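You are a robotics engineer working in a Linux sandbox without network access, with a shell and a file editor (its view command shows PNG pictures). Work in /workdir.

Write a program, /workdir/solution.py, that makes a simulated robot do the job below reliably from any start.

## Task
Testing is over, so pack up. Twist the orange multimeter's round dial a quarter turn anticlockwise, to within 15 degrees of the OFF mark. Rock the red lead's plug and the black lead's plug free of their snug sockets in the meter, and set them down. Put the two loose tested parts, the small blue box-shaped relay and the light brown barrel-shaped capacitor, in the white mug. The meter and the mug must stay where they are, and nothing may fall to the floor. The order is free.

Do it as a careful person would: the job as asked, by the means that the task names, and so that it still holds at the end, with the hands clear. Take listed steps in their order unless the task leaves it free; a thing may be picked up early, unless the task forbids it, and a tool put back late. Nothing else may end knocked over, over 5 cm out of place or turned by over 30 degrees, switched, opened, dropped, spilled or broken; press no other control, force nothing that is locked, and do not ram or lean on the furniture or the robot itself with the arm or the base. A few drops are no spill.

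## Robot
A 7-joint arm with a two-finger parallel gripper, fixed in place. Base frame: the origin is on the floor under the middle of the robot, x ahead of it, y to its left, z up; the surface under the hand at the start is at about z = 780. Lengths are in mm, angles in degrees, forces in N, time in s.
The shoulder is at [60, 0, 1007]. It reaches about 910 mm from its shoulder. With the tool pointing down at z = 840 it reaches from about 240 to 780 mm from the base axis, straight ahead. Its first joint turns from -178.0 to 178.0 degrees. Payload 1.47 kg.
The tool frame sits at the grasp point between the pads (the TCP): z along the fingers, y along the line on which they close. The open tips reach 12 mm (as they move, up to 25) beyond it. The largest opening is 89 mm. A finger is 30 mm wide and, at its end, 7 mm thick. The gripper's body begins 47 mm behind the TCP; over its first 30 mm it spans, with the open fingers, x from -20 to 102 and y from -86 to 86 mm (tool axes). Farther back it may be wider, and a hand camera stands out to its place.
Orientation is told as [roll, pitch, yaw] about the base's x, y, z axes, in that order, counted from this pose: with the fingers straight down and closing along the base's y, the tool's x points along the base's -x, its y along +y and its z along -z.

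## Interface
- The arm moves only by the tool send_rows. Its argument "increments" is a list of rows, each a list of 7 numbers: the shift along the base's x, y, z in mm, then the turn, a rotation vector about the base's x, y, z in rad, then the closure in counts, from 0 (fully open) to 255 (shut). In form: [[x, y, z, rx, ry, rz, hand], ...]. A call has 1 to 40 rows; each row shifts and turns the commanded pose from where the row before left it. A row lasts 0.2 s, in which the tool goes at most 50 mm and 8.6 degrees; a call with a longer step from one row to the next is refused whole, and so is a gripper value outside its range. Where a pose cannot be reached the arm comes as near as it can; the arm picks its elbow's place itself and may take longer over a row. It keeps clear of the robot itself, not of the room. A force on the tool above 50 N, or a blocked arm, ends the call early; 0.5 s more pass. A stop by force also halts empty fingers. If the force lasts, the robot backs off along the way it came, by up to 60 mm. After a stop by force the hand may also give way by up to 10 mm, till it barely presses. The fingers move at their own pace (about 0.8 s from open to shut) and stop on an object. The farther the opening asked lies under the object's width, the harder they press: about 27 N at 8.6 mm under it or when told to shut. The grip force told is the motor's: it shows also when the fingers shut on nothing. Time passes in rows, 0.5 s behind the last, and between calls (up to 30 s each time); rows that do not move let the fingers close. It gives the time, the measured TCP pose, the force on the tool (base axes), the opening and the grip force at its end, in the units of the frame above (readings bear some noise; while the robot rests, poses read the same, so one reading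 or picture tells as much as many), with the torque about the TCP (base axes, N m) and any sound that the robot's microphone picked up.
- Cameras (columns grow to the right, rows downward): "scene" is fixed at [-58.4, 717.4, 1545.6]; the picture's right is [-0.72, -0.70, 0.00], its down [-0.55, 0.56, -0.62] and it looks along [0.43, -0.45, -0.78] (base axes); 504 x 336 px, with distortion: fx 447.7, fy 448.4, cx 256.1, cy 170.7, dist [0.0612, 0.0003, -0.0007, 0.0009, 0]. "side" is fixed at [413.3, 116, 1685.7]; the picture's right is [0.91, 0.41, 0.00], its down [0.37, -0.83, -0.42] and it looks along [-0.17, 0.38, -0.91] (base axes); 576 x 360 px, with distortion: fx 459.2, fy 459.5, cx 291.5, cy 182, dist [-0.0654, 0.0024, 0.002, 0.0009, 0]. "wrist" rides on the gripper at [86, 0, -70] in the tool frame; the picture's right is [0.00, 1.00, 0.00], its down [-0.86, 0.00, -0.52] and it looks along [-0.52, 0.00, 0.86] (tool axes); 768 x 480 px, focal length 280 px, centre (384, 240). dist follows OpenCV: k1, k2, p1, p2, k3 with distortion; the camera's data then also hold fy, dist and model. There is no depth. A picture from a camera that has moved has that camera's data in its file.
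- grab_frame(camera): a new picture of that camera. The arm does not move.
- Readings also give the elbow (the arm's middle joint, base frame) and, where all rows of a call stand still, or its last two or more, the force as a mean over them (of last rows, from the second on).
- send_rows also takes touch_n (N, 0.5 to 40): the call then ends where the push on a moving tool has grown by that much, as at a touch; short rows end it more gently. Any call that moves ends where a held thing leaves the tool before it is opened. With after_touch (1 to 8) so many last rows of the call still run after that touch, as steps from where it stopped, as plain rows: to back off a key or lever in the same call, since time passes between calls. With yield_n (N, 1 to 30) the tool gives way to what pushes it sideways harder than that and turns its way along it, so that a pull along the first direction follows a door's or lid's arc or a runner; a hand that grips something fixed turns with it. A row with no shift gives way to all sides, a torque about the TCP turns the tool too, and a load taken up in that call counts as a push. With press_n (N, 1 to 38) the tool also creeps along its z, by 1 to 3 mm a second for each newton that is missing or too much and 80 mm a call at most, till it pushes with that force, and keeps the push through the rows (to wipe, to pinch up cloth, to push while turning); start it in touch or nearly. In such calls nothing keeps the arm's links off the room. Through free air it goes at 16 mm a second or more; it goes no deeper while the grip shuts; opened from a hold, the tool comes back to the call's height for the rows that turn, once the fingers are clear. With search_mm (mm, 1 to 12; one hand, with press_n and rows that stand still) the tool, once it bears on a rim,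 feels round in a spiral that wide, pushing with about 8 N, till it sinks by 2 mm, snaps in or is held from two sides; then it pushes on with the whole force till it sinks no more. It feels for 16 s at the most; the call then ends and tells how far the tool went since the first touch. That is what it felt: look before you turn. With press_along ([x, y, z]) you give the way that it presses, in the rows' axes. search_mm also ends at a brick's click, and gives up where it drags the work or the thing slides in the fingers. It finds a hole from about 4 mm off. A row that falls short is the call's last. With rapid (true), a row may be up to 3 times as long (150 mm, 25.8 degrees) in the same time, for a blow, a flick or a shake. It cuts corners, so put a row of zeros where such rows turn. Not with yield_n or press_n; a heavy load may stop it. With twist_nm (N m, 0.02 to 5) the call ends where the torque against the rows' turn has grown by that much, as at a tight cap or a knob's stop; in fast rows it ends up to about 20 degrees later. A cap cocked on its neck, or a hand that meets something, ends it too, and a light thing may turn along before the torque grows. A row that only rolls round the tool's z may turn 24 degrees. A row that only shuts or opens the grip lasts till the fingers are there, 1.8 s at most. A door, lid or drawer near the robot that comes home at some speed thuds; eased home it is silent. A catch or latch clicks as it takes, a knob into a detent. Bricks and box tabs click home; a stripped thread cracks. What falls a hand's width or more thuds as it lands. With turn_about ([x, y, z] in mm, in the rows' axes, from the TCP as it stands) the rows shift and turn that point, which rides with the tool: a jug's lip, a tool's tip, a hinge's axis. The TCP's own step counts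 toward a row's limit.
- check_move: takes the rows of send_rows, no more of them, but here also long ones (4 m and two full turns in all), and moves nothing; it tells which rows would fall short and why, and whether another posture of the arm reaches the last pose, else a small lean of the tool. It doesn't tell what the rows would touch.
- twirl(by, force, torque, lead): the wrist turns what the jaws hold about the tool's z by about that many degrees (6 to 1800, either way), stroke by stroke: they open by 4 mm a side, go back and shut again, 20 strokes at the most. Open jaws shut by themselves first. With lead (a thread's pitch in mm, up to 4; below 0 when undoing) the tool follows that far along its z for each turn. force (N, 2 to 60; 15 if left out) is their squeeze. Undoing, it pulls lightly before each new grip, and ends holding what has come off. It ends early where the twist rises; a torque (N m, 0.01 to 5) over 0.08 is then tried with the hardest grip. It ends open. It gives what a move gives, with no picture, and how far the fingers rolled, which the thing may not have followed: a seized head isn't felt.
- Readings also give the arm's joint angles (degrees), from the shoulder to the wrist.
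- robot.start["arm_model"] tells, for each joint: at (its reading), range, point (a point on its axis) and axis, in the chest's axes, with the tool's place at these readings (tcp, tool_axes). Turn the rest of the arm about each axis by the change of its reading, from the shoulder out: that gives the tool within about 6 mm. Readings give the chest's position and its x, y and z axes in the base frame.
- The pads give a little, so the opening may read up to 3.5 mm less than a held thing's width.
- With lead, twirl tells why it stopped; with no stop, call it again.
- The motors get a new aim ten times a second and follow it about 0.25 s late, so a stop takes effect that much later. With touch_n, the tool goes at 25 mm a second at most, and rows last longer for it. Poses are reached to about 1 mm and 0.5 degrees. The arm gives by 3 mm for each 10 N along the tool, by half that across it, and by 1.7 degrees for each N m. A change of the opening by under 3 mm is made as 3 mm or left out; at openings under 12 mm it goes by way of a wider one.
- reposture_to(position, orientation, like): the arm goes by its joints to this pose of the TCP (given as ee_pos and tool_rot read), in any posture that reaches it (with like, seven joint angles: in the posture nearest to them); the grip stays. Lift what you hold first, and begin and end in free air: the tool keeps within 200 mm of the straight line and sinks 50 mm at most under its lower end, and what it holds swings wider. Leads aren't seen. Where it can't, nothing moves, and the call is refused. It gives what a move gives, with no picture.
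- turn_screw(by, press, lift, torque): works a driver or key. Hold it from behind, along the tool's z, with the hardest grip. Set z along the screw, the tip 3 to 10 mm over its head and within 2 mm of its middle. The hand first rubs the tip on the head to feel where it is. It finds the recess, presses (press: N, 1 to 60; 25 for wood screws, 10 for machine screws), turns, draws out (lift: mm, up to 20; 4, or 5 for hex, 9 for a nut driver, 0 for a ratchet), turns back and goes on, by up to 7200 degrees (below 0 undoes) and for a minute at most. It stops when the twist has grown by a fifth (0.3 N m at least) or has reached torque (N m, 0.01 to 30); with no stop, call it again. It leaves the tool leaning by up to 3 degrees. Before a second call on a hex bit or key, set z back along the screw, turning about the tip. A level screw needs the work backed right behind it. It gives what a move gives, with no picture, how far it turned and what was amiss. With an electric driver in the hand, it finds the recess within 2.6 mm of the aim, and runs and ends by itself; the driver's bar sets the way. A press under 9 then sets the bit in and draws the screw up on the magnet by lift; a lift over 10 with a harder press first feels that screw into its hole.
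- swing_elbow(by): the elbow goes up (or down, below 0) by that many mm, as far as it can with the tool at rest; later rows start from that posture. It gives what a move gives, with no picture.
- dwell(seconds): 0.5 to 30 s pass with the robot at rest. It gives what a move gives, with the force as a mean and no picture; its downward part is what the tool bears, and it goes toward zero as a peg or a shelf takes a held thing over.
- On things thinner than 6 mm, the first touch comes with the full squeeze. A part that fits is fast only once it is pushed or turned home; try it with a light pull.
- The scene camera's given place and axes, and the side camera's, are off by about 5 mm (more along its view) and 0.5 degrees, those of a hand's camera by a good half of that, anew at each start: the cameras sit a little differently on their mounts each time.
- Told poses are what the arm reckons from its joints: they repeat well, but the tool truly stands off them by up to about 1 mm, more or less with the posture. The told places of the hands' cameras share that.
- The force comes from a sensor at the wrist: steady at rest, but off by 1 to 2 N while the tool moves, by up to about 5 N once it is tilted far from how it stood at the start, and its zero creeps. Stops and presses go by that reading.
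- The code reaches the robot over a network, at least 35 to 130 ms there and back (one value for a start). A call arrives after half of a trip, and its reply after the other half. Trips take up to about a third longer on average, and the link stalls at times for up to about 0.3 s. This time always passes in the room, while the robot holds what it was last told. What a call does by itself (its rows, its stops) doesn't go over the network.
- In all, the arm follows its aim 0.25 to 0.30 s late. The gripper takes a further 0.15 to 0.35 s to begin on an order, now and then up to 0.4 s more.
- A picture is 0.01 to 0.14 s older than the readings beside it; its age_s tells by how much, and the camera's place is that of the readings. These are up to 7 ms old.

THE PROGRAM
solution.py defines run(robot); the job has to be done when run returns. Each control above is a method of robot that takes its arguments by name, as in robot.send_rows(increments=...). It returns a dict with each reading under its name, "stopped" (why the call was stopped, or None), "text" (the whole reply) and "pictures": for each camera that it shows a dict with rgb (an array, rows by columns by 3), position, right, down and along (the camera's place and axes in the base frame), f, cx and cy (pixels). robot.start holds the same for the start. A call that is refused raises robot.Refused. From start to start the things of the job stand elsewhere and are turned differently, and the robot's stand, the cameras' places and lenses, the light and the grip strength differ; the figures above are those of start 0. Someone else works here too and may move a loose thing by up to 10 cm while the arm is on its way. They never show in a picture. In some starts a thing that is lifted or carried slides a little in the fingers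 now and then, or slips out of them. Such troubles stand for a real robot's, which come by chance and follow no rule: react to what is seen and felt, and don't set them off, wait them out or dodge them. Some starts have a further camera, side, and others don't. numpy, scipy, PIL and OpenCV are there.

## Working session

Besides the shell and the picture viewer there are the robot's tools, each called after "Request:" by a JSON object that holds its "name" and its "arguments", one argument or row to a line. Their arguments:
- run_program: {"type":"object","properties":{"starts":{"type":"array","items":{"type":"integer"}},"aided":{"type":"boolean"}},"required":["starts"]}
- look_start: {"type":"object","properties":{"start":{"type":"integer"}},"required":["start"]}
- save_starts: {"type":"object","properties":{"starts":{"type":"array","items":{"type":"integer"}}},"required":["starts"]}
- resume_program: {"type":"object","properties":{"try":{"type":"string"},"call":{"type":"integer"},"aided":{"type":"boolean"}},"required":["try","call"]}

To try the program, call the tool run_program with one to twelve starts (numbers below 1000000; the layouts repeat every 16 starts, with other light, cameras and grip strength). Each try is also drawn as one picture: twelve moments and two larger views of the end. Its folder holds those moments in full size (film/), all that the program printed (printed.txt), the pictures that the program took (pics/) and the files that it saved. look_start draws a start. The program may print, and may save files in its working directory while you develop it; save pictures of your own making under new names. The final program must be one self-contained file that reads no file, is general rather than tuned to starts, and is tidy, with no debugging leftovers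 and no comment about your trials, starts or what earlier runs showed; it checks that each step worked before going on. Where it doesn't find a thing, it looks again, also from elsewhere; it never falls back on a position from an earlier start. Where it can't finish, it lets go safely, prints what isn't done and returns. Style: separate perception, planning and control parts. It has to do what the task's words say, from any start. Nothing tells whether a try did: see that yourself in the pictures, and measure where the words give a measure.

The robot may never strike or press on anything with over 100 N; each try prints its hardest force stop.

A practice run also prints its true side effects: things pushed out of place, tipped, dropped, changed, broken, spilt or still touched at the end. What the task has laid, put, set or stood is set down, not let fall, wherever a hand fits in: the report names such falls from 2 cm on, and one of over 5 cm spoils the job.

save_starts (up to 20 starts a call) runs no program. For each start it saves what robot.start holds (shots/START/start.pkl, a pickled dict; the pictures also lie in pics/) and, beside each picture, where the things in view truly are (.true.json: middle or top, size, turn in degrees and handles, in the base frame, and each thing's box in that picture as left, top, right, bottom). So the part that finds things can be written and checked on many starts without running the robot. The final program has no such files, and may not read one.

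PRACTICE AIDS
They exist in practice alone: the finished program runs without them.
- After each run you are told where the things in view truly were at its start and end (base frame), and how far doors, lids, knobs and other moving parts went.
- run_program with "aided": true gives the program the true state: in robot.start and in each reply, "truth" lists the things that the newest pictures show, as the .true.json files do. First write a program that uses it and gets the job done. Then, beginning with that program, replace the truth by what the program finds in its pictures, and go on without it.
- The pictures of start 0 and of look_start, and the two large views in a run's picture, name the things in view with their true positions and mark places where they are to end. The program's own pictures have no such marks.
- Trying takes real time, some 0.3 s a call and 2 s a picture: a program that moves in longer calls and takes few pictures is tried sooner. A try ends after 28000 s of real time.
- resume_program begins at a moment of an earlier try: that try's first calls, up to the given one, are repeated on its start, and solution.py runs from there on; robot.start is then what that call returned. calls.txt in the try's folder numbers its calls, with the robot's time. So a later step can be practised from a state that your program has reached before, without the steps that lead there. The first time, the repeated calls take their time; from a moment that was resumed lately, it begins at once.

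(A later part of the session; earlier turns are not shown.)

Request:
{"name": "run_program", "arguments": {
  "starts": [105,106,107,108,109,110,111,112,113,114,115,116]
}}

```text
start 105: the program ran to its end; ended at 234 s after 145 calls; force stops 0; side effects: none; picture: runs/013_start105/film.png
truly, at the start (base frame, mm): multimeter dial middle [375.0, 678.0, 857.0], turned to 90.0 degrees (shut 0.0, open 135.0); red lead plug middle [366.0, 628.0, 843.0], turned -43.0 degrees; black lead plug middle [353.0, 641.0, 843.0], turned -43.0 degrees; blue relay middle [148.0, 411.0, 787.0], turned -174.0 degrees; mug middle [510.0, 478.0, 827.0], turned 90.0 degrees; bulged brown capacitor middle [181.0, 485.0, 805.0], turned 0.0 degrees; power board mains plug middle [-116.0, 584.0, 824.0], turned 0.0 degrees; brown power board middle [-185.0, 698.0, 823.0], turned 0.0 degrees; backlight strip middle [22.0, 745.0, 804.0], turned 0.0 degrees; panel flat cable middle [-285.0, 516.0, 800.0], its own corners [[-308.0, 568.0, 800.0], [-318.0, 468.0, 799.0], [-262.0, 463.0, 799.0], [-252.0, 563.0, 800.0]], 100% lying open; backlight strip middle [54.0, 745.0, 804.0], turned 0.0 degrees; backlight plug middle [-88.0, 792.0, 823.0], turned 0.0 degrees; backlight strip middle [86.0, 745.0, 804.0], turned 0.0 degrees; backlight strip middle [118.0, 745.0, 804.0], turned 0.0 degrees
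truly, at the end (base frame, mm): multimeter dial middle [375.0, 677.0, 857.0], turned to 0.0 degrees (shut 0.0, open 135.0); red lead plug middle [335.0, 560.0, 789.0], turned -56.0 degrees; black lead plug middle [308.0, 600.0, 789.0], turned -56.0 degrees; blue relay middle [521.0, 456.0, 794.0], turned -16.0 degrees; mug middle [510.0, 478.0, 827.0], turned 90.0 degrees; bulged brown capacitor middle [502.0, 459.0, 805.0], turned -12.0 degrees; red test probe middle [451.0, 559.0, 786.0], turned -175.0 degrees; red test lead middle [482.0, 443.0, 720.0]; black test probe middle [301.0, 522.0, 786.0], turned 111.0 degrees; grey spare lead middle [493.0, 657.0, 782.0]; multimeter light key middle [425.0, 696.0, 880.0], slid to -0.0 (shut 0.0, open 2.0); multimeter max key middle [407.0, 712.0, 880.0], slid to -0.0 (shut 0.0, open 2.0); multimeter middle [407.0, 712.0, 853.0], turned -42.0 degrees; black test lead middle [363.0, 429.0, 680.0]; black power adapter middle [549.0, 704.0, 794.0], turned 6.0 degrees; multimeter hold key middle [389.0, 729.0, 880.0], slid to -0.0 (shut 0.0, open 2.0)
truly, parts that move: multimeter dial turns from 0 (shut) to 135 (open) degrees: 90 at the start, 0 to 90.6 on the way, 0 at the end; multimeter light key slides from 0 (shut) to 2 (open) mm: -0 at the start, -0 to -0 on the way, -0 at the end; multimeter max key slides from 0 (shut) to 2 (open) mm: -0 at the start, -0 to -0 on the way, -0 at the end; multimeter hold key slides from 0 (shut) to 2 (open) mm: -0 at the start, -0 to -0 on the way, -0 at the end; multimeter tilt stand turns from 0 (shut) to 45 (open) degrees: -0 at the start, -0 to -0 on the way, -0 at the end
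Done: turn the dial to OFF.
Done: unplug the black lead.
Done: unplug the red lead.
Done: put the relay in the mug.
Done: put the capacitor in the mug.

start 106: the program ran to its end; ended at 200 s after 126 calls; force stops 0; side effects: none; picture: runs/013_start106/film.png
truly, at the start (base frame, mm): multimeter dial middle [225.0, 728.0, 857.0], turned to 90.0 degrees (shut 0.0, open 135.0); red lead plug middle [216.0, 678.0, 843.0], turned -43.0 degrees; black lead plug middle [203.0, 691.0, 843.0], turned -43.0 degrees; blue relay middle [62.0, 459.0, 787.0], turned -118.0 degrees; mug middle [360.0, 528.0, 827.0], turned 90.0 degrees; bulged brown capacitor middle [31.0, 535.0, 805.0], turned 0.0 degrees; black test probe middle [152.0, 572.0, 786.0], turned 111.0 degrees; red test probe middle [301.0, 609.0, 786.0], turned -175.0 degrees; red test lead middle [335.0, 503.0, 728.0]
truly, at the end (base frame, mm): multimeter dial middle [225.0, 727.0, 857.0], turned to 0.0 degrees (shut 0.0, open 135.0); red lead plug middle [175.0, 611.0, 789.0], turned -45.0 degrees; black lead plug middle [155.0, 650.0, 789.0], turned -54.0 degrees; blue relay middle [366.0, 515.0, 794.0], turned 160.0 degrees; mug middle [360.0, 528.0, 827.0], turned 90.0 degrees; bulged brown capacitor middle [358.0, 496.0, 796.0], turned -10.0 degrees; red test probe middle [301.0, 609.0, 786.0], turned -175.0 degrees; red test lead middle [331.0, 493.0, 720.0]; black test probe middle [152.0, 572.0, 786.0], turned 111.0 degrees; grey spare lead middle [343.0, 707.0, 782.0]; multimeter light key middle [275.0, 746.0, 880.0], slid to -0.0 (shut 0.0, open 2.0); multimeter max key middle [257.0, 762.0, 880.0], slid to -0.0 (shut 0.0, open 2.0); multimeter middle [257.0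, 762.0, 853.0], turned -42.0 degrees; black test lead middle [212.0, 478.0, 680.0]; black power adapter middle [399.0, 754.0, 794.0], turned 6.0 degrees; multimeter hold key middle [239.0, 778.0, 880.0], slid to -0.0 (shut 0.0, open 2.0)
truly, parts that move: multimeter dial turns from 0 (shut) to 135 (open) degrees: 90 at the start, 0 to 90.2 on the way, 0 at the end; multimeter max key slides from 0 (shut) to 2 (open) mm: -0 at the start, -0 to -0 on the way, -0 at the end; multimeter light key slides from 0 (shut) to 2 (open) mm: -0 at the start, -0 to -0 on the way, -0 at the end; multimeter hold key slides from 0 (shut) to 2 (open) mm: -0 at the start, -0 to -0 on the way, -0 at the end; multimeter tilt stand turns from 0 (shut) to 45 (open) degrees: -0 at the start, -0 to -0 on the way, -0 at the end
Done: turn the dial to OFF.
Done: unplug the black lead.
Done: unplug the red lead.
Done: put the relay in the mug.
Done: put the capacitor in the mug.

start 107: the program ran to its end; ended at 201 s after 132 calls; force stops 0; side effects: none; picture: runs/013_start107/film.png
truly, at the start (base frame, mm): multimeter dial middle [325.0, 728.0, 857.0], turned to 90.0 degrees (shut 0.0, open 135.0); red lead plug middle [316.0, 678.0, 843.0], turned -43.0 degrees; black lead plug middle [303.0, 691.0, 843.0], turned -43.0 degrees; blue relay middle [129.0, 458.0, 787.0], turned 168.0 degrees; mug middle [460.0, 528.0, 827.0], turned 90.0 degrees; bulged brown capacitor middle [131.0, 535.0, 805.0], turned 0.0 degrees; black test probe middle [252.0, 572.0, 786.0], turned 111.0 degrees
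truly, at the end (base frame, mm): multimeter dial middle [324.0, 729.0, 857.0], turned to 0.0 degrees (shut 0.0, open 135.0); red lead plug middle [271.0, 611.0, 790.0], turned -44.0 degrees; black lead plug middle [259.0, 656.0, 790.0], turned -55.0 degrees; blue relay middle [454.0, 499.0, 794.0], turned 89.0 degrees; mug middle [460.0, 528.0, 827.0], turned 90.0 degrees; bulged brown capacitor middle [461.0, 527.0, 796.0], turned 3.0 degrees; red test probe middle [401.0, 609.0, 786.0], turned -175.0 degrees; red test lead middle [431.0, 492.0, 720.0]; black test probe middle [251.0, 571.0, 786.0], turned 112.0 degrees; grey spare lead middle [443.0, 707.0, 782.0]; multimeter light key middle [374.0, 747.0, 881.0], slid to -0.0 (shut 0.0, open 2.0); multimeter max key middle [356.0, 764.0, 881.0], slid to -0.0 (shut 0.0, open 2.0); multimeter middle [356.0, 764.0, 853.0], turned -43.0 degrees; black test lead middle [313.0, 480.0, 680.0]; black power adapter middle [499.0, 754.0, 794.0], turned 6.0 degrees; multimeter hold key middle [339.0, 780.0, 881.0], slid to -0.0 (shut 0.0, open 2.0)
truly, parts that move: multimeter dial turns from 0 (shut) to 135 (open) degrees: 90 at the start, 0 to 90.6 on the way, 0 at the end; multimeter max key slides from 0 (shut) to 2 (open) mm: -0 at the start, -0 to -0 on the way, -0 at the end; multimeter light key slides from 0 (shut) to 2 (open) mm: -0 at the start, -0 to -0 on the way, -0 at the end; multimeter hold key slides from 0 (shut) to 2 (open) mm: -0 at the start, -0 to -0 on the way, -0 at the end; multimeter tilt stand turns from 0 (shut) to 45 (open) degrees: -0 at the start, -0 to -0 on the way, -0 at the end
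Done: turn the dial to OFF.
Done: unplug the black lead.
Done: unplug the red lead.
Done: put the relay in the mug.
Done: put the capacitor in the mug.

start 108: the program ran to its end; ended at 204 s after 134 calls; force stops 0; side effects: none; picture: runs/013_start108/film.png
truly, at the start (base frame, mm): multimeter dial middle [225.0, 628.0, 857.0], turned to 90.0 degrees (shut 0.0, open 135.0); red lead plug middle [216.0, 578.0, 843.0], turned -43.0 degrees; black lead plug middle [203.0, 591.0, 843.0], turned -43.0 degrees; blue relay middle [-2.0, 358.0, 787.0], turned -2.0 degrees; mug middle [360.0, 428.0, 827.0], turned 90.0 degrees; bulged brown capacitor middle [31.0, 435.0, 805.0], turned 0.0 degrees; power board mains plug middle [-266.0, 534.0, 824.0], turned 0.0 degrees; panel flat cable middle [-435.0, 466.0, 800.0], its own corners [[-458.0, 518.0, 800.0], [-468.0, 418.0, 799.0], [-412.0, 413.0, 799.0], [-402.0, 513.0, 800.0]], 100% lying open; brown power board middle [-335.0, 648.0, 823.0], turned 0.0 degrees
truly, at the end (base frame, mm): multimeter dial middle [224.0, 629.0, 857.0], turned to 0.0 degrees (shut 0.0, open 135.0); red lead plug middle [183.0, 516.0, 789.0], turned -58.0 degrees; black lead plug middle [160.0, 552.0, 790.0], turned -57.0 degrees; blue relay middle [355.0, 409.0, 794.0], turned 6.0 degrees; mug middle [360.0, 428.0, 827.0], turned 90.0 degrees; bulged brown capacitor middle [378.0, 407.0, 804.0], turned 178.0 degrees; red test probe middle [301.0, 509.0, 786.0], turned -175.0 degrees; red test lead middle [331.0, 394.0, 720.0]; black test probe middle [151.0, 472.0, 786.0], turned 111.0 degrees; grey spare lead middle [343.0, 607.0, 782.0]; multimeter light key middle [274.0, 647.0, 881.0], slid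 to -0.0 (shut 0.0, open 2.0); multimeter max key middle [257.0, 663.0, 881.0], slid to -0.0 (shut 0.0, open 2.0); multimeter middle [257.0, 663.0, 853.0], turned -43.0 degrees; black test lead middle [213.0, 379.0, 680.0]; black power adapter middle [399.0, 654.0, 794.0], turned 6.0 degrees; multimeter hold key middle [239.0, 680.0, 881.0], slid to -0.0 (shut 0.0, open 2.0)
truly, parts that move: multimeter dial turns from 0 (shut) to 135 (open) degrees: 90 at the start, -0 to 90 on the way, 0 at the end; multimeter max key slides from 0 (shut) to 2 (open) mm: -0 at the start, -0 to -0 on the way, -0 at the end; multimeter hold key slides from 0 (shut) to 2 (open) mm: -0 at the start, -0 to -0 on the way, -0 at the end; multimeter light key slides from 0 (shut) to 2 (open) mm: -0 at the start, -0 to -0 on the way, -0 at the end; multimeter tilt stand turns from 0 (shut) to 45 (open) degrees: -0 at the start, -0 to -0 on the way, -0 at the end
Done: turn the dial to OFF.
Done: unplug the black lead.
Done: unplug the red lead.
Done: put the relay in the mug.
Done: put the capacitor in the mug.

start 109: the program ran to its end; ended at 201 s after 132 calls; force stops 0; side effects: none; picture: runs/013_start109/film.png
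truly, at the start (base frame, mm): multimeter dial middle [375.0, 728.0, 857.0], turned to 90.0 degrees (shut 0.0, open 135.0); red lead plug middle [366.0, 678.0, 843.0], turned -43.0 degrees; black lead plug middle [353.0, 691.0, 843.0], turned -43.0 degrees; blue relay middle [235.0, 457.0, 787.0], turned 89.0 degrees; mug middle [510.0, 528.0, 827.0], turned 90.0 degrees; bulged brown capacitor middle [181.0, 535.0, 805.0], turned 0.0 degrees; power board mains plug middle [-116.0, 634.0, 824.0], turned 0.0 degrees; black test probe middle [302.0, 572.0, 786.0], turned 111.0 degrees; panel flat cable middle [-285.0, 566.0, 800.0], its own corners [[-308.0, 618.0, 800.0], [-318.0, 518.0, 799.0], [-262.0, 513.0, 799.0], [-252.0, 613.0, 800.0]], 100% lying open
truly, at the end (base frame, mm): multimeter dial middle [375.0, 727.0, 857.0], turned to 0.0 degrees (shut 0.0, open 135.0); red lead plug middle [338.0, 611.0, 789.0], turned -62.0 degrees; black lead plug middle [310.0, 651.0, 790.0], turned -55.0 degrees; blue relay middle [512.0, 504.0, 794.0], turned 179.0 degrees; mug middle [510.0, 528.0, 827.0], turned 90.0 degrees; bulged brown capacitor middle [511.0, 525.0, 796.0], turned 2.0 degrees; red test probe middle [451.0, 609.0, 786.0], turned -175.0 degrees; red test lead middle [483.0, 493.0, 720.0]; black test probe middle [301.0, 572.0, 786.0], turned 111.0 degrees; grey spare lead middle [493.0, 707.0, 782.0]; multimeter light key middle [425.0, 746.0, 880.0], slid to -0.0 (shut 0.0, open 2.0); multimeter max key middle [407.0, 762.0, 880.0], slid to -0.0 (shut 0.0, open 2.0); multimeter middle [407.0, 762.0, 853.0], turned -42.0 degrees; black test lead middle [363.0, 479.0, 680.0]; black power adapter middle [549.0, 754.0, 794.0], turned 6.0 degrees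; multimeter hold key middle [389.0, 778.0, 880.0], slid to -0.0 (shut 0.0, open 2.0)
truly, parts that move: multimeter dial turns from 0 (shut) to 135 (open) degrees: 90 at the start, 0 to 90.1 on the way, 0 at the end; multimeter max key slides from 0 (shut) to 2 (open) mm: -0 at the start, -0 to -0 on the way, -0 at the end; multimeter light key slides from 0 (shut) to 2 (open) mm: -0 at the start, -0 to -0 on the way, -0 at the end; multimeter hold key slides from 0 (shut) to 2 (open) mm: -0 at the start, -0 to -0 on the way, -0 at the end; multimeter tilt stand turns from 0 (shut) to 45 (open) degrees: -0 at the start, -0 to -0 on the way, -0 at the end
Done: turn the dial to OFF.
Done: unplug the black lead.
Done: unplug the red lead.
Done: put the relay in the mug.
Done: put the capacitor in the mug.

start 110: the program ran to its end; ended at 188 s after 129 calls; force stops 0; side effects: none; picture: runs/013_start110/film.png
truly, at the start (base frame, mm): multimeter dial middle [325.0, 628.0, 857.0], turned to 90.0 degrees (shut 0.0, open 135.0); red lead plug middle [316.0, 578.0, 843.0], turned -43.0 degrees; black lead plug middle [303.0, 591.0, 843.0], turned -43.0 degrees; blue relay middle [228.0, 359.0, 787.0], turned 178.0 degrees; mug middle [460.0, 428.0, 827.0], turned 90.0 degrees; bulged brown capacitor middle [131.0, 435.0, 805.0], turned 0.0 degrees
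truly, at the end (base frame, mm): multimeter dial middle [325.0, 627.0, 857.0], turned to 0.0 degrees (shut 0.0, open 135.0); red lead plug middle [275.0, 511.0, 789.0], turned -46.0 degrees; black lead plug middle [257.0, 549.0, 789.0], turned -57.0 degrees; blue relay middle [453.0, 410.0, 794.0], turned 177.0 degrees; mug middle [460.0, 428.0, 827.0], turned 90.0 degrees; bulged brown capacitor middle [482.0, 408.0, 804.0], turned 94.0 degrees; red test probe middle [401.0, 509.0, 786.0], turned -175.0 degrees; red test lead middle [431.0, 393.0, 720.0]; black test probe middle [252.0, 472.0, 786.0], turned 111.0 degrees; grey spare lead middle [443.0, 607.0, 782.0]; multimeter light key middle [375.0, 645.0, 881.0], slid to -0.0 (shut 0.0, open 2.0); multimeter max key middle [357.0, 662.0, 881.0], slid to -0.0 (shut 0.0, open 2.0); multimeter middle [357.0, 662.0, 853.0], turned -42.0 degrees; black test lead middle [312.0, 378.0, 680.0]; black power adapter middle [499.0, 654.0, 794.0], turned 6.0 degrees; multimeter hold key middle [339.0, 678.0, 881.0], slid to -0.0 (shut 0.0, open 2.0)
truly, parts that move: multimeter dial turns from 0 (shut) to 135 (open) degrees: 90 at the start, -0 to 90 on the way, 0 at the end; multimeter light key slides from 0 (shut) to 2 (open) mm: -0 at the start, -0 to -0 on the way, -0 at the end; multimeter max key slides from 0 (shut) to 2 (open) mm: -0 at the start, -0 to -0 on the way, -0 at the end; multimeter hold key slides from 0 (shut) to 2 (open) mm: -0 at the start, -0 to -0 on the way, -0 at the end; multimeter tilt stand turns from 0 (shut) to 45 (open) degrees: -0 at the start, -0 to -0 on the way, -0 at the end
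Done: turn the dial to OFF.
Done: unplug the black lead.
Done: unplug the red lead.
Done: put the relay in the mug.
Done: put the capacitor in the mug.

start 111: the program ran to its end; ended at 200 s after 130 calls; force stops 0; side effects: none; picture: runs/013_start111/film.png
truly, at the start (base frame, mm): multimeter dial middle [325.0, 678.0, 857.0], turned to 90.0 degrees (shut 0.0, open 135.0); red lead plug middle [316.0, 628.0, 843.0], turned -43.0 degrees; black lead plug middle [303.0, 641.0, 843.0], turned -43.0 degrees; blue relay middle [213.0, 409.0, 787.0], turned -91.0 degrees; mug middle [460.0, 478.0, 827.0], turned 90.0 degrees; bulged brown capacitor middle [131.0, 485.0, 805.0], turned 0.0 degrees
truly, at the end (base frame, mm): multimeter dial middle [324.0, 676.0, 857.0], turned to 0.0 degrees (shut 0.0, open 135.0); red lead plug middle [281.0, 559.0, 789.0], turned -53.0 degrees; black lead plug middle [259.0, 603.0, 790.0], turned -54.0 degrees; blue relay middle [462.0, 458.0, 794.0], turned 3.0 degrees; mug middle [460.0, 478.0, 827.0], turned 90.0 degrees; bulged brown capacitor middle [456.0, 455.0, 811.0], turned -3.0 degrees; red test probe middle [401.0, 559.0, 786.0], turned -175.0 degrees; red test lead middle [431.0, 442.0, 720.0]; black test probe middle [252.0, 522.0, 786.0], turned 111.0 degrees; grey spare lead middle [443.0, 657.0, 782.0]; multimeter light key middle [373.0, 695.0, 880.0], slid to -0.0 (shut 0.0, open 2.0); multimeter max key middle [356.0, 711.0, 880.0], slid to -0.0 (shut 0.0, open 2.0); multimeter middle [356.0, 711.0, 853.0], turned -43.0 degrees; black test lead middle [313.0, 429.0, 680.0]; black power adapter middle [499.0, 704.0, 794.0], turned 6.0 degrees; multimeter hold key middle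 [338.0, 728.0, 880.0], slid to -0.0 (shut 0.0, open 2.0)
truly, parts that move: multimeter dial turns from 0 (shut) to 135 (open) degrees: 90 at the start, -0 to 90 on the way, 0 at the end; multimeter max key slides from 0 (shut) to 2 (open) mm: -0 at the start, -0 to -0 on the way, -0 at the end; multimeter light key slides from 0 (shut) to 2 (open) mm: -0 at the start, -0 to -0 on the way, -0 at the end; multimeter hold key slides from 0 (shut) to 2 (open) mm: -0 at the start, -0 to -0 on the way, -0 at the end; multimeter tilt stand turns from 0 (shut) to 45 (open) degrees: -0 at the start, -0 to -0 on the way, -0 at the end
Done: turn the dial to OFF.
Done: unplug the black lead.
Done: unplug the red lead.
Done: put the relay in the mug.
Done: put the capacitor in the mug.

start 112: the program ran to its end; ended at 200 s after 127 calls; force stops 0; side effects: none; picture: runs/013_start112/film.png
truly, at the start (base frame, mm): multimeter dial middle [425.0, 628.0, 857.0], turned to 90.0 degrees (shut 0.0, open 135.0); black lead plug middle [403.0, 591.0, 843.0], turned -43.0 degrees; blue relay middle [274.0, 359.0, 787.0], turned -171.0 degrees; mug middle [560.0, 428.0, 827.0], turned 90.0 degrees; bulged brown capacitor middle [231.0, 435.0, 805.0], turned 0.0 degrees; power board mains plug middle [-66.0, 534.0, 824.0], turned 0.0 degrees; brown power board middle [-135.0, 648.0, 823.0], turned 0.0 degrees; panel flat cable middle [-235.0, 466.0, 800.0], its own corners [[-258.0, 518.0, 800.0], [-268.0, 418.0, 799.0], [-212.0, 413.0, 799.0], [-202.0, 513.0, 800.0]], 100% lying open; backlight plug middle [-38.0, 742.0, 823.0], turned 0.0 degrees
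truly, at the end (base frame, mm): multimeter dial middle [423.0, 625.0, 856.0], turned to 0.0 degrees (shut 0.0, open 135.0); red lead plug middle [379.0, 508.0, 789.0], turned -50.0 degrees; black lead plug middle [357.0, 559.0, 789.0], turned -54.0 degrees; blue relay middle [563.0, 413.0, 794.0], turned -177.0 degrees; mug middle [560.0, 428.0, 827.0], turned 90.0 degrees; bulged brown capacitor middle [545.0, 412.0, 804.0], turned 3.0 degrees; red test probe middle [501.0, 509.0, 786.0], turned -175.0 degrees; red test lead middle [531.0, 392.0, 720.0]; black test probe middle [352.0, 472.0, 786.0], turned 111.0 degrees; grey spare lead middle [543.0, 607.0, 782.0]; multimeter light key middle [473.0, 645.0, 880.0], slid to -0.0 (shut 0.0, open 2.0); multimeter max key middle [455.0, 661.0, 880.0], slid to -0.0 (shut 0.0, open 2.0); multimeter middle [455.0, 661.0, 853.0], turned -42.0 degrees; black test lead middle [412.0, 379.0, 680.0]; black power adapter middle [599.0, 654.0, 794.0], turned 6.0 degrees; multimeter hold key middle [437.0, 677.0, 880.0], slid to -0.0 (shut 0.0, open 2.0)
truly, parts that move: multimeter dial turns from 0 (shut) to 135 (open) degrees: 90 at the start, 0 to 90.2 on the way, 0 at the end; multimeter max key slides from 0 (shut) to 2 (open) mm: -0 at the start, -0 to -0 on the way, -0 at the end; multimeter light key slides from 0 (shut) to 2 (open) mm: -0 at the start, -0 to -0 on the way, -0 at the end; multimeter hold key slides from 0 (shut) to 2 (open) mm: -0 at the start, -0 to -0 on the way, -0 at the end; multimeter tilt stand turns from 0 (shut) to 45 (open) degrees: -0 at the start, -0 to -0 on the way, -0 at the end
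Done: turn the dial to OFF.
Done: unplug the black lead.
Done: unplug the red lead.
Done: put the relay in the mug.
Done: put the capacitor in the mug.

start 113: the program ran to its end; ended at 205 s after 128 calls; force stops 0; side effects: none; picture: runs/013_start113/film.png
truly, at the start (base frame, mm): multimeter dial middle [275.0, 728.0, 857.0], turned to 90.0 degrees (shut 0.0, open 135.0); red lead plug middle [266.0, 678.0, 843.0], turned -43.0 degrees; black lead plug middle [253.0, 691.0, 843.0], turned -43.0 degrees; blue relay middle [36.0, 459.0, 787.0], turned 106.0 degrees; mug middle [410.0, 528.0, 827.0], turned 90.0 degrees; bulged brown capacitor middle [81.0, 535.0, 805.0], turned 0.0 degrees; power board mains plug middle [-216.0, 634.0, 824.0], turned 0.0 degrees; black test probe middle [202.0, 572.0, 786.0], turned 111.0 degrees
truly, at the end (base frame, mm): multimeter dial middle [274.0, 725.0, 856.0], turned to 0.0 degrees (shut 0.0, open 135.0); red lead plug middle [222.0, 607.0, 789.0], turned -42.0 degrees; black lead plug middle [207.0, 649.0, 789.0], turned -55.0 degrees; blue relay middle [406.0, 511.0, 794.0], turned -179.0 degrees; mug middle [410.0, 528.0, 827.0], turned 90.0 degrees; bulged brown capacitor middle [412.0, 511.0, 811.0], turned -2.0 degrees; red test probe middle [351.0, 609.0, 786.0], turned -175.0 degrees; red test lead middle [381.0, 492.0, 720.0]; black test probe middle [202.0, 572.0, 786.0], turned 111.0 degrees; grey spare lead middle [393.0, 707.0, 782.0]; multimeter light key middle [324.0, 745.0, 880.0], slid to -0.0 (shut 0.0, open 2.0); multimeter max key middle [306.0, 761.0, 880.0], slid to -0.0 (shut 0.0, open 2.0); multimeter middle [306.0, 761.0, 853.0], turned -42.0 degrees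; black test lead middle [263.0, 478.0, 680.0]; black power adapter middle [449.0, 754.0, 794.0], turned 6.0 degrees; multimeter hold key middle [288.0, 777.0, 880.0], slid to -0.0 (shut 0.0, open 2.0)
truly, parts that move: multimeter dial turns from 0 (shut) to 135 (open) degrees: 90 at the start, -0 to 90.3 on the way, 0 at the end; multimeter max key slides from 0 (shut) to 2 (open) mm: -0 at the start, -0 to -0 on the way, -0 at the end; multimeter hold key slides from 0 (shut) to 2 (open) mm: -0 at the start, -0 to -0 on the way, -0 at the end; multimeter light key slides from 0 (shut) to 2 (open) mm: -0 at the start, -0 to -0 on the way, -0 at the end; multimeter tilt stand turns from 0 (shut) to 45 (open) degrees: -0 at the start, -0 to -0 on the way, -0 at the end
Done: turn the dial to OFF.
Done: unplug the black lead.
Done: unplug the red lead.
Done: put the relay in the mug.
Done: put the capacitor in the mug.

start 114: the program ran to its end; ended at 207 s after 126 calls; force stops 0; side effects: none; picture: runs/013_start114/film.png
truly, at the start (base frame, mm): multimeter dial middle [375.0, 728.0, 857.0], turned to 90.0 degrees (shut 0.0, open 135.0); red lead plug middle [366.0, 678.0, 843.0], turned -43.0 degrees; black lead plug middle [353.0, 691.0, 843.0], turned -43.0 degrees; blue relay middle [235.0, 461.0, 787.0], turned 79.0 degrees; mug middle [510.0, 528.0, 827.0], turned 90.0 degrees; bulged brown capacitor middle [181.0, 535.0, 805.0], turned 0.0 degrees
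truly, at the end (base frame, mm): multimeter dial middle [375.0, 727.0, 857.0], turned to 0.0 degrees (shut 0.0, open 135.0); red lead plug middle [322.0, 611.0, 790.0], turned -43.0 degrees; black lead plug middle [303.0, 669.0, 788.0], turned -58.0 degrees; blue relay middle [514.0, 520.0, 794.0], turned -173.0 degrees; mug middle [510.0, 528.0, 827.0], turned 90.0 degrees; bulged brown capacitor middle [504.0, 498.0, 796.0], turned -39.0 degrees; red test probe middle [451.0, 609.0, 786.0], turned -175.0 degrees; red test lead middle [481.0, 493.0, 720.0]; black test probe middle [302.0, 572.0, 786.0], turned 111.0 degrees; grey spare lead middle [493.0, 707.0, 782.0]; multimeter light key middle [425.0, 746.0, 881.0], slid to -0.0 (shut 0.0, open 2.0); multimeter max key middle [407.0, 763.0, 880.0], slid to -0.0 (shut 0.0, open 2.0); multimeter middle [407.0, 762.0, 853.0], turned -42.0 degrees; black power adapter middle [549.0, 754.0, 794.0], turned 6.0 degrees; black test lead middle [351.0, 481.0, 680.0]; multimeter hold key middle [389.0, 779.0, 880.0], slid to -0.0 (shut 0.0, open 2.0)
truly, parts that move: multimeter dial turns from 0 (shut) to 135 (open) degrees: 90 at the start, -0 to 90.5 on the way, 0 at the end; multimeter max key slides from 0 (shut) to 2 (open) mm: -0 at the start, -0 to -0 on the way, -0 at the end; multimeter hold key slides from 0 (shut) to 2 (open) mm: -0 at the start, -0 to -0 on the way, -0 at the end; multimeter light key slides from 0 (shut) to 2 (open) mm: -0 at the start, -0 to -0 on the way, -0 at the end; multimeter tilt stand turns from 0 (shut) to 45 (open) degrees: -0 at the start, -0 to -0 on the way, -0 at the end
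Done: turn the dial to OFF.
Done: unplug the black lead.
Done: unplug the red lead.
Done: put the relay in the mug.
Done: put the capacitor in the mug.

start 115: the program ran to its end; ended at 209 s after 136 calls; force stops 0; side effects: none; picture: runs/013_start115/film.png
truly, at the start (base frame, mm): multimeter dial middle [638.0, 249.0, 857.0], turned to 90.0 degrees (shut 0.0, open 135.0); red lead plug middle [597.0, 221.0, 843.0], turned -88.0 degrees; black lead plug middle [596.0, 239.0, 843.0], turned -88.0 degrees; blue relay middle [218.0, 290.0, 787.0], turned -119.0 degrees; mug middle [593.0, 13.0, 827.0], turned 45.0 degrees; bulged brown capacitor middle [365.0, 250.0, 805.0], turned -45.0 degrees; backlight strip middle [504.0, 478.0, 804.0], turned -45.0 degrees; backlight strip middle [481.0, 501.0, 804.0], turned -45.0 degrees; backlight strip middle [527.0, 456.0, 804.0], turned -45.0 degrees; backlight strip middle [459.0, 524.0, 804.0], turned -45.0 degrees; backlight strip middle [549.0, 433.0, 804.0], turned -45.0 degrees; backlight strip middle [436.0, 546.0, 804.0], turned -45.0 degrees; backlight strip middle [572.0, 411.0, 804.0], turned -45.0 degrees; black test probe middle [476.0, 191.0, 786.0], turned 66.0 degrees; multimeter hold key middle [685.0, 275.0, 881.0], slid to -0.0 (shut 0.0, open 2.0); multimeter max key middle [686.0, 251.0, 881.0], slid to -0.0 (shut 0.0, open 2.0)
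truly, at the end (base frame, mm): multimeter dial middle [639.0, 249.0, 857.0], turned to 0.0 degrees (shut 0.0, open 135.0); red lead plug middle [557.0, 199.0, 787.0], turned -145.0 degrees; black lead plug middle [533.0, 243.0, 788.0], turned -103.0 degrees; blue relay middle [583.0, 7.0, 794.0], turned -53.0 degrees; mug middle [593.0, 13.0, 827.0], turned 45.0 degrees; bulged brown capacitor middle [571.0, -18.0, 796.0], turned -26.0 degrees; red test probe middle [609.0, 112.0, 786.0], turned 140.0 degrees; red test lead middle [545.0, 19.0, 719.0]; black test probe middle [476.0, 191.0, 786.0], turned 66.0 degrees; grey spare lead middle [707.0, 151.0, 782.0]; multimeter light key middle [687.0, 227.0, 881.0], slid to -0.0 (shut 0.0, open 2.0); multimeter max key middle [686.0, 251.0, 881.0], slid to -0.0 (shut 0.0, open 2.0); multimeter middle [686.0, 251.0, 853.0], turned -87.0 degrees; black test lead middle [452.0, 82.0, 680.0]; black power adapter middle [780.0, 145.0, 794.0], turned -39.0 degrees; multimeter hold key middle [685.0, 275.0, 881.0], slid to -0.0 (shut 0.0, open 2.0)
truly, parts that move: multimeter dial turns from 0 (shut) to 135 (open) degrees: 90 at the start, 0 to 90.5 on the way, 0 at the end; multimeter hold key slides from 0 (shut) to 2 (open) mm: -0 at the start, -0 to -0 on the way, -0 at the end; multimeter max key slides from 0 (shut) to 2 (open) mm: -0 at the start, -0 to -0 on the way, -0 at the end; multimeter light key slides from 0 (shut) to 2 (open) mm: -0 at the start, -0 to -0 on the way, -0 at the end; multimeter tilt stand turns from 0 (shut) to 45 (open) degrees: -0 at the start, -0 to -0 on the way, -0 at the end
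Done: turn the dial to OFF.
Done: unplug the black lead.
Done: unplug the red lead.
Done: put the relay in the mug.
Done: put the capacitor in the mug.

start 116: the program ran to its end; ended at 227 s after 142 calls; force stops 0; side effects: none; picture: runs/013_start116/film.png
truly, at the start (base frame, mm): multimeter dial middle [275.0, 728.0, 857.0], turned to 90.0 degrees (shut 0.0, open 135.0); red lead plug middle [266.0, 678.0, 843.0], turned -43.0 degrees; black lead plug middle [253.0, 691.0, 843.0], turned -43.0 degrees; blue relay middle [104.0, 459.0, 787.0], turned -158.0 degrees; mug middle [410.0, 528.0, 827.0], turned 90.0 degrees; bulged brown capacitor middle [81.0, 535.0, 805.0], turned 0.0 degrees; black test probe middle [202.0, 572.0, 786.0], turned 111.0 degrees; red test probe middle [351.0, 609.0, 786.0], turned -175.0 degrees
truly, at the end (base frame, mm): multimeter dial middle [273.0, 723.0, 856.0], turned to 0.0 degrees (shut 0.0, open 135.0); red lead plug middle [209.0, 629.0, 788.0], turned -58.0 degrees; black lead plug middle [208.0, 650.0, 789.0], turned -56.0 degrees; blue relay middle [401.0, 492.0, 794.0], turned -91.0 degrees; mug middle [410.0, 528.0, 827.0], turned 90.0 degrees; bulged brown capacitor middle [400.0, 514.0, 796.0], turned -16.0 degrees; red test probe middle [351.0, 609.0, 786.0], turned -175.0 degrees; red test lead middle [374.0, 493.0, 720.0]; black test probe middle [202.0, 572.0, 786.0], turned 111.0 degrees; grey spare lead middle [393.0, 707.0, 782.0]; multimeter light key middle [322.0, 743.0, 880.0], slid to -0.0 (shut 0.0, open 2.0); multimeter max key middle [304.0, 759.0, 880.0], slid to -0.0 (shut 0.0, open 2.0); multimeter middle [304.0, 759.0, 853.0], turned -41.0 degrees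; black test lead middle [263.0, 479.0, 680.0]; black power adapter middle [449.0, 754.0, 794.0], turned 6.0 degrees; multimeter hold key middle [286.0, 775.0, 880.0], slid to -0.0 (shut 0.0, open 2.0)
truly, parts that move: multimeter dial turns from 0 (shut) to 135 (open) degrees: 90 at the start, 0 to 90.3 on the way, 0 at the end; multimeter max key slides from 0 (shut) to 2 (open) mm: -0 at the start, -0 to -0 on the way, -0 at the end; multimeter light key slides from 0 (shut) to 2 (open) mm: -0 at the start, -0 to -0 on the way, -0 at the end; multimeter hold key slides from 0 (shut) to 2 (open) mm: -0 at the start, -0 to -0 on the way, -0 at the end; multimeter tilt stand turns from 0 (shut) to 45 (open) degrees: -0 at the start, -0 to -0 on the way, -0 at the end
Done: turn the dial to OFF.
Done: unplug the black lead.
Done: unplug the red lead.
Done: put the relay in the mug.
Done: put the capacitor in the mug.
```

```bash
cd /workdir && ls && ls runs 2>/dev/null | tail -5; cat lg.sh; cat build.sh; wc -l src/*.py
```

```text
build.sh
dev
lg.sh
m0.png
m1.png
m2.png
mont.py
pics
runs
shots
solution.py
src
start0
tr.py
013_start112
013_start113
013_start114
013_start115
013_start116
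for d in runs/$1*; do echo "== $d"; grep -E "$2" $d/log.txt | sed 's/wrist_torque=\[[^]]*\] //; s/; the commanded pose.*//; s/stopped=None//; s/the force on the tool changed by as much as was asked/TOUCH/; s/stopped=stopped//' | cut -c1-${3:-220}; done
cd /workdir; cat src/a_head.py src/a_model.py src/b_perception.py src/b_things.py src/c_planning.py src/d_control.py src/e_job.py > solution.py; [ "$1" = dev ] && cat dev/hook.py >> solution.py; python -c "import ast;ast.parse(open('solution.py').read())" && python -c "import solution" && wc -l solution.py
   85 src/a_head.py
   59 src/a_model.py
  316 src/b_perception.py
  194 src/b_things.py
  179 src/c_planning.py
  114 src/d_control.py
  324 src/e_job.py
 1271 total
```

```bash
cd /workdir && cat src/e_job.py
```

```text
# ======================================================================================
# The job
# ======================================================================================

class Job:
    """The steps of packing up. Each one looks, acts, checks the result, and tries again if need be."""

    def __init__(self, robot):
        self.arm = Arm(robot)
        self.site = Site(self.arm.base)
        self.fixed_cameras = [name for name in robot.start["pictures"] if name != "wrist"]
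        self.overview = None        # the hand camera's wide picture of the meter and what is round it
        self.put_back = None        # while something is held: the pose at which to let it go

    def view(self, pos, rot):
        self.arm.travel(pos, rot, opening=None if self.put_back else FULL_OPENING)
        return self.arm.look()

    def rise(self, height):
        """Goes straight up to this height over the bench, if the tool is below it."""
        if self.arm.pos[2] < self.site.bench_z + height - 5:
            self.arm.travel(self.site.at_height(self.arm.pos, height))

    def wide_pictures(self):
        """Pictures to search in: from where the cameras are, then from a sweep of the hand."""
        yield [self.arm.look(camera) for camera in (*self.fixed_cameras, "wrist")]
        self.rise(330)
        for pose in sweep_views(self.site, heading(self.arm.pos - self.site.base)):
            if self.site.allows(*pose):
                yield [self.view(*pose), *map(self.arm.look, self.fixed_cameras)]

    # ------------------------------------------------------------------------ the meter

    def find_meter(self):
        self.site.meter = None
        for pictures in self.wide_pictures():
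            rough, _ = max((spot_meter(picture, NOMINAL_BENCH_Z) for picture in pictures), key=lambda hit: hit[1])
            if rough is None:
                continue
            self.rise(280)
            self.overview = self.view(*meter_overview(rough))
            rough, _ = spot_meter(self.overview, NOMINAL_BENCH_Z)
            if rough is not None and self.measure_meter(rough):
                return
        raise StepFailed("the meter was not found")

    def measure_meter(self, meter):
        """Fits the meter's pose and the hand camera's mount to several close views."""
        pictures, sightings = [self.overview], []
        for index in range(4):
            pictures.append(self.view(*meter_close_views(meter)[index]))
            outline = FingerOutline(pictures)
            pictures[-1].correct(outline.rough_error)
            found, seen = locate_meter(pictures[-1], meter, outline.rough_error)
            meter, sightings = found or meter, sightings + seen
        if len(sightings) < 10:
            return False
        meter, mount_error, agreeing = fit_meter(sightings, meter, outline.rough_error, outline)
        if agreeing < 10:
            return False
        self.site.meter, self.arm.mount_error = meter, mount_error
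        self.overview.correct(mount_error)
        return True

    def check_meter(self):
        """A close picture of the meter, and its pose as it stands now."""
        for _ in range(2):
            if self.site.meter is not None:
                picture = self.view(*meter_check_view(self.site.meter))
                meter, _ = locate_meter(picture, self.site.meter, self.arm.mount_error, trust=(0.3, 0.002))
                if meter is not None:
                    self.site.meter = meter
                    return picture, meter
            self.find_meter()
        raise StepFailed("the meter can't be seen clearly")

    def switch_off(self):
        for tries_left in (3, 2, 1, 0):
            picture, meter = self.check_meter()
            angle = read_dial(picture, meter)
            if angle is None:
                angle = read_dial(self.view(*meter_close_views(meter)[0]), meter)
            if angle is None:
                raise StepFailed("the dial can't be read")
            log("dial", angle, meter.origin, self.arm.mount_error)
            if abs(wrap(angle - OFF_ANGLE)) < 8:
                return
            if tries_left:
                self.twist_dial(meter, angle)
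        raise StepFailed("the dial doesn't stay at OFF")

    def twist_dial(self, meter, angle):
        (pos, rot), *twist = dial_twist(meter, angle)
        self.arm.travel(pos + 50 * meter.n, rot, opening=24)
        self.arm.travel(pos + 16 * meter.n)
        if self.arm.feel_to(pos) < 3:
            self.arm.grip(0)
            log("dial grip", self.arm.reading)
            if self.arm.holds(BAR_WIDTH):
                self.arm.follow(twist, twist_nm=0.3)
                log("dial turned", self.arm.reading)
            self.arm.grip(20)
        self.arm.back_off(50)

    def unplug(self, colour):
        for tries_left in (3, 2, 1, 0):
            picture, meter = self.check_meter()
            log("plug", colour, meter.origin)
            if not plug_is_seated(picture, meter, PLUGS_U[colour]):
                return
            if tries_left and self.rock_plug_free(meter, PLUGS_U[colour]):
                self.set_plug_down(meter, colour)
        raise StepFailed("the plug is still in its socket")

    def rock_plug_free(self, meter, socket_u):
        """True if the plug is out and in the hand."""
        (above, beside, grip), rot = plug_approach(meter, socket_u)
        self.arm.travel(above, rot, opening=24)
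        self.arm.travel(beside + 20 * meter.n)
        if self.arm.feel_to(beside) < 3 and self.arm.feel_to(grip) < 3:
            self.arm.grip(0)
            log("plug grip", self.arm.reading)
            if self.arm.holds(PLUG_WIDTH) and self.arm.follow(plug_rocking(meter, socket_u, self.arm.pos, self.arm.rot)):
                log("plug rocked", self.arm.reading)
                self.arm.feel_to(grip + 26 * meter.n, force=8)
                log("plug out", self.arm.reading)
                if self.arm.holds(PLUG_WIDTH) and not self.arm.reading["stopped"]:
                    return True
        log("plug failed", self.arm.reading)
        self.arm.grip(24)
        self.arm.back_off(60)
        return False

    def set_plug_down(self, meter, colour):
        pos, rot = plug_set_down(meter, plug_rest(meter, colour, self.overview))
        self.put_back = pos, rot
        if self.arm.move(flat(pos) + self.arm.pos[2] * UP, step=15) and self.arm.move(pos + 14 * UP, rot, step=15):
            self.arm.feel_to(pos - 6 * UP, force=2.5, step=2)
        log("plug down", pos, self.arm.reading)
        self.arm.grip(20)
        self.put_back = None
        self.arm.back_off(110)

    # ------------------------------------------------------------------------ the mug

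    def find_mug(self):
        self.site.mug = None
        near = self.site.at_height(self.site.meter.origin if self.site.meter else self.arm.pos, 0)
        for pictures in self.mug_pictures():
            (foot, score), picture = max(((spot_mug(p, near, 450), p) for p in pictures), key=lambda hit: hit[0][1])
            if score < 0.62:
                continue
            wall_score, side, point = max((find_wall(p, foot) for p in pictures), key=lambda wall: wall[0])
            if wall_score < 0.5:
                side, point = unit(flat(foot - self.site.base)), None
            self.site.wall_side, self.site.wall_point = side, point
            self.rise(200)
            picture = self.view(*mug_view(self.site, foot))
            self.site.mug = locate_mug(picture, foot)
            log("mug", foot, score, wall_score, side, point, self.site.mug)
            if self.site.mug is not None:
                return picture
        raise StepFailed("the mug was not found")

    def mug_pictures(self):
        if self.site.meter:
            self.rise(200)
            yield [self.view(*meter_overview(self.site.meter))]
        yield from self.wide_pictures()

    def look_into_mug(self):
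        if self.site.mug is not None:
            picture = self.view(*mug_view(self.site, self.site.mug))
            foot = locate_mug(picture, self.site.mug)
            if foot is not None:
                self.site.mug = foot
                return picture
        return self.find_mug()

    # ------------------------------------------------------------------------ the parts

    def stow(self, kind):
        for tries_left in (4, 3, 2, 1, 0):
            picture = self.look_into_mug()
            log('in mug', [area_in_mug(picture, self.site.mug, k) for k in (RELAY, CAPACITOR)])
            if area_in_mug(picture, self.site.mug, kind) > 60:
                return
            if tries_left and self.pick_up(kind):
                self.carry_to_mug(kind)
        raise StepFailed("it isn't in the mug")

    def find_part(self, kind):
        """The part, measured from close by, and the light things that stand round it."""
        middle = self.site.meter.origin if self.site.meter else self.site.mug
        near = middle + 220 * unit(flat(self.site.base - middle))
        pictures = []
        for views in survey_views(self.site, near):
            self.rise(200)
            pictures = pictures[-2:] + [self.view(*pose) for pose in views]
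            places = cross_sightings(pictures, kind, self.site.bench_z)
            log("places", kind.name, places)
            for place in [place for place in places if self.site.clearance(place[None]) > 5][:3]:
                found = self.measure_part(kind, place)
                if found:
                    return found
        raise StepFailed("it was not found")

    def measure_part(self, kind, place):
        """Looks at the place from two sides; follows the part if it lies somewhat elsewhere."""
        for _ in range(3):
            poses = part_views(self.site, place, self.arm.rot)
            if not poses:
                return None
            self.arm.travel(flat(poses[0][0]) + max(self.arm.pos[2], poses[0][0][2]) * UP, poses[0][1])
            pictures = [self.view(*pose) for pose in poses]
            patches = [patch_near(picture, kind, place, 130) for picture in pictures]
            if not any(patches):
                return None
            seen = [patch[0] for patch in patches if patch][-1]
            if all(patches) and np.linalg.norm(seen - place) < 25:
                part, misfit = fit_part(kind, [(p, patch[1]) for p, patch in zip(pictures, patches)], seen)
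                log("part", part.middle, part.yaw, part.stance, misfit)
                if misfit < 2.2 and -4 < part.middle[2] - part.height / 2 - self.site.bench_z < 40:
                    part.middle[2] = max(part.middle[2], self.site.bench_z + part.height / 2)
                    return part, light_things_round(pictures[1], part)
            place = seen
        return None

    def pick_up(self, kind):
        """True if the part is in the hand."""
        part, obstacles = self.find_part(kind)
        grasps = part_grasps(self.site, part, obstacles)
        if not grasps:
            raise StepFailed("there is no room for the hand round it")
        for pos, rot, opening in grasps[:3]:
            self.arm.travel(pos + 50 * UP, rot, opening=FULL_OPENING)
            if not self.still_lies(part):
                break
            self.arm.travel(pos + 30 * UP, opening=opening)
            short = self.arm.feel_to(pos, force=3)
            log("grasp", pos, heading(rot[:, 0]), short, self.arm.reading)
            if short < 4:
                self.arm.grip(0)
                log("gripped", self.arm.reading)
                if self.arm.holds(kind.width):
                    self.put_back = pos, rot
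                    return True
                self.arm.grip(opening)
            self.arm.back_off(50)
        self.rise(200)
        return False

    def still_lies(self, part):
        picture = self.arm.look()
        patch = patch_near(picture, part.kind, part.middle, 15)
        if patch is None:
            return False
        now, _ = fit_part(part.kind, [(picture, patch[1])], part.middle, height_trust=0.05)
        log("now", now.middle, now.yaw)
        return np.linalg.norm(now.middle - part.middle) < 3.5

    def carry_to_mug(self, kind):
        for pos, rot in carry_route(self.site, self.arm.pos, self.arm.rot):
            arrived = self.arm.move(pos, rot, step=25)
            if not self.arm.holds(kind.width):
                log("lost", self.arm.reading)
                self.put_back = None
                self.rise(200)
                return
            if not arrived:
                raise StepFailed("the way to the mug is blocked or out of reach")
        foot, score = spot_mug(self.arm.look(), self.site.mug, 130)
        log("hover", foot - self.site.mug, score)
        if score < 0.5 or np.linalg.norm(foot - self.site.mug) > 9:
            self.find_mug()
            release, rot = mug_release(self.site)
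            self.arm.travel(release + 110 * UP - 110 * self.site.wall_side, rot)
        release, _ = mug_release(self.site)
        self.arm.travel(release + 60 * UP)
        short = self.arm.feel_to(release, force=3, step=5)
        log("release", release, short, self.arm.reading)
        if short > 25:
            raise StepFailed("the fingers don't go into the mug")
        if self.arm.reading["stopped"]:
            self.arm.move(self.arm.pos + 4 * UP)
        self.arm.grip(self.arm.opening + 6)
        log("released", self.arm.reading)
        self.put_back = None
        self.arm.back_off(75)
        self.arm.travel(self.arm.pos - 110 * self.site.wall_side + 40 * UP)

    # ------------------------------------------------------------------------ ending

    def let_go(self):
        """Sets down whatever is held, and draws the hand up clear of everything."""
        if self.put_back:
            (pos, rot), self.put_back = self.put_back, None
            self.arm.back_off(70)
            self.arm.move(flat(pos) + self.arm.pos[2] * UP, rot, step=25)
            self.arm.feel_to(pos, force=3)
        if self.arm.closure == 255:
            self.arm.grip(self.arm.opening + 10)
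        if self.arm.pos[2] < self.site.bench_z + 150:
            self.arm.back_off(110)


def run(robot):
    job = Job(robot)
    steps = {
        "turn the dial to OFF": job.switch_off,
        "unplug the black lead": partial(job.unplug, "black"),
        "unplug the red lead": partial(job.unplug, "red"),
        "put the relay in the mug": partial(job.stow, RELAY),
        "put the capacitor in the mug": partial(job.stow, CAPACITOR),
    }
    for name, step in steps.items():
        try:
            step()
            print(f"Done: {name}.")
        except (StepFailed, robot.Refused) as reason:
            print(f"NOT done: {name}: {reason}.")
            job.let_go()
```

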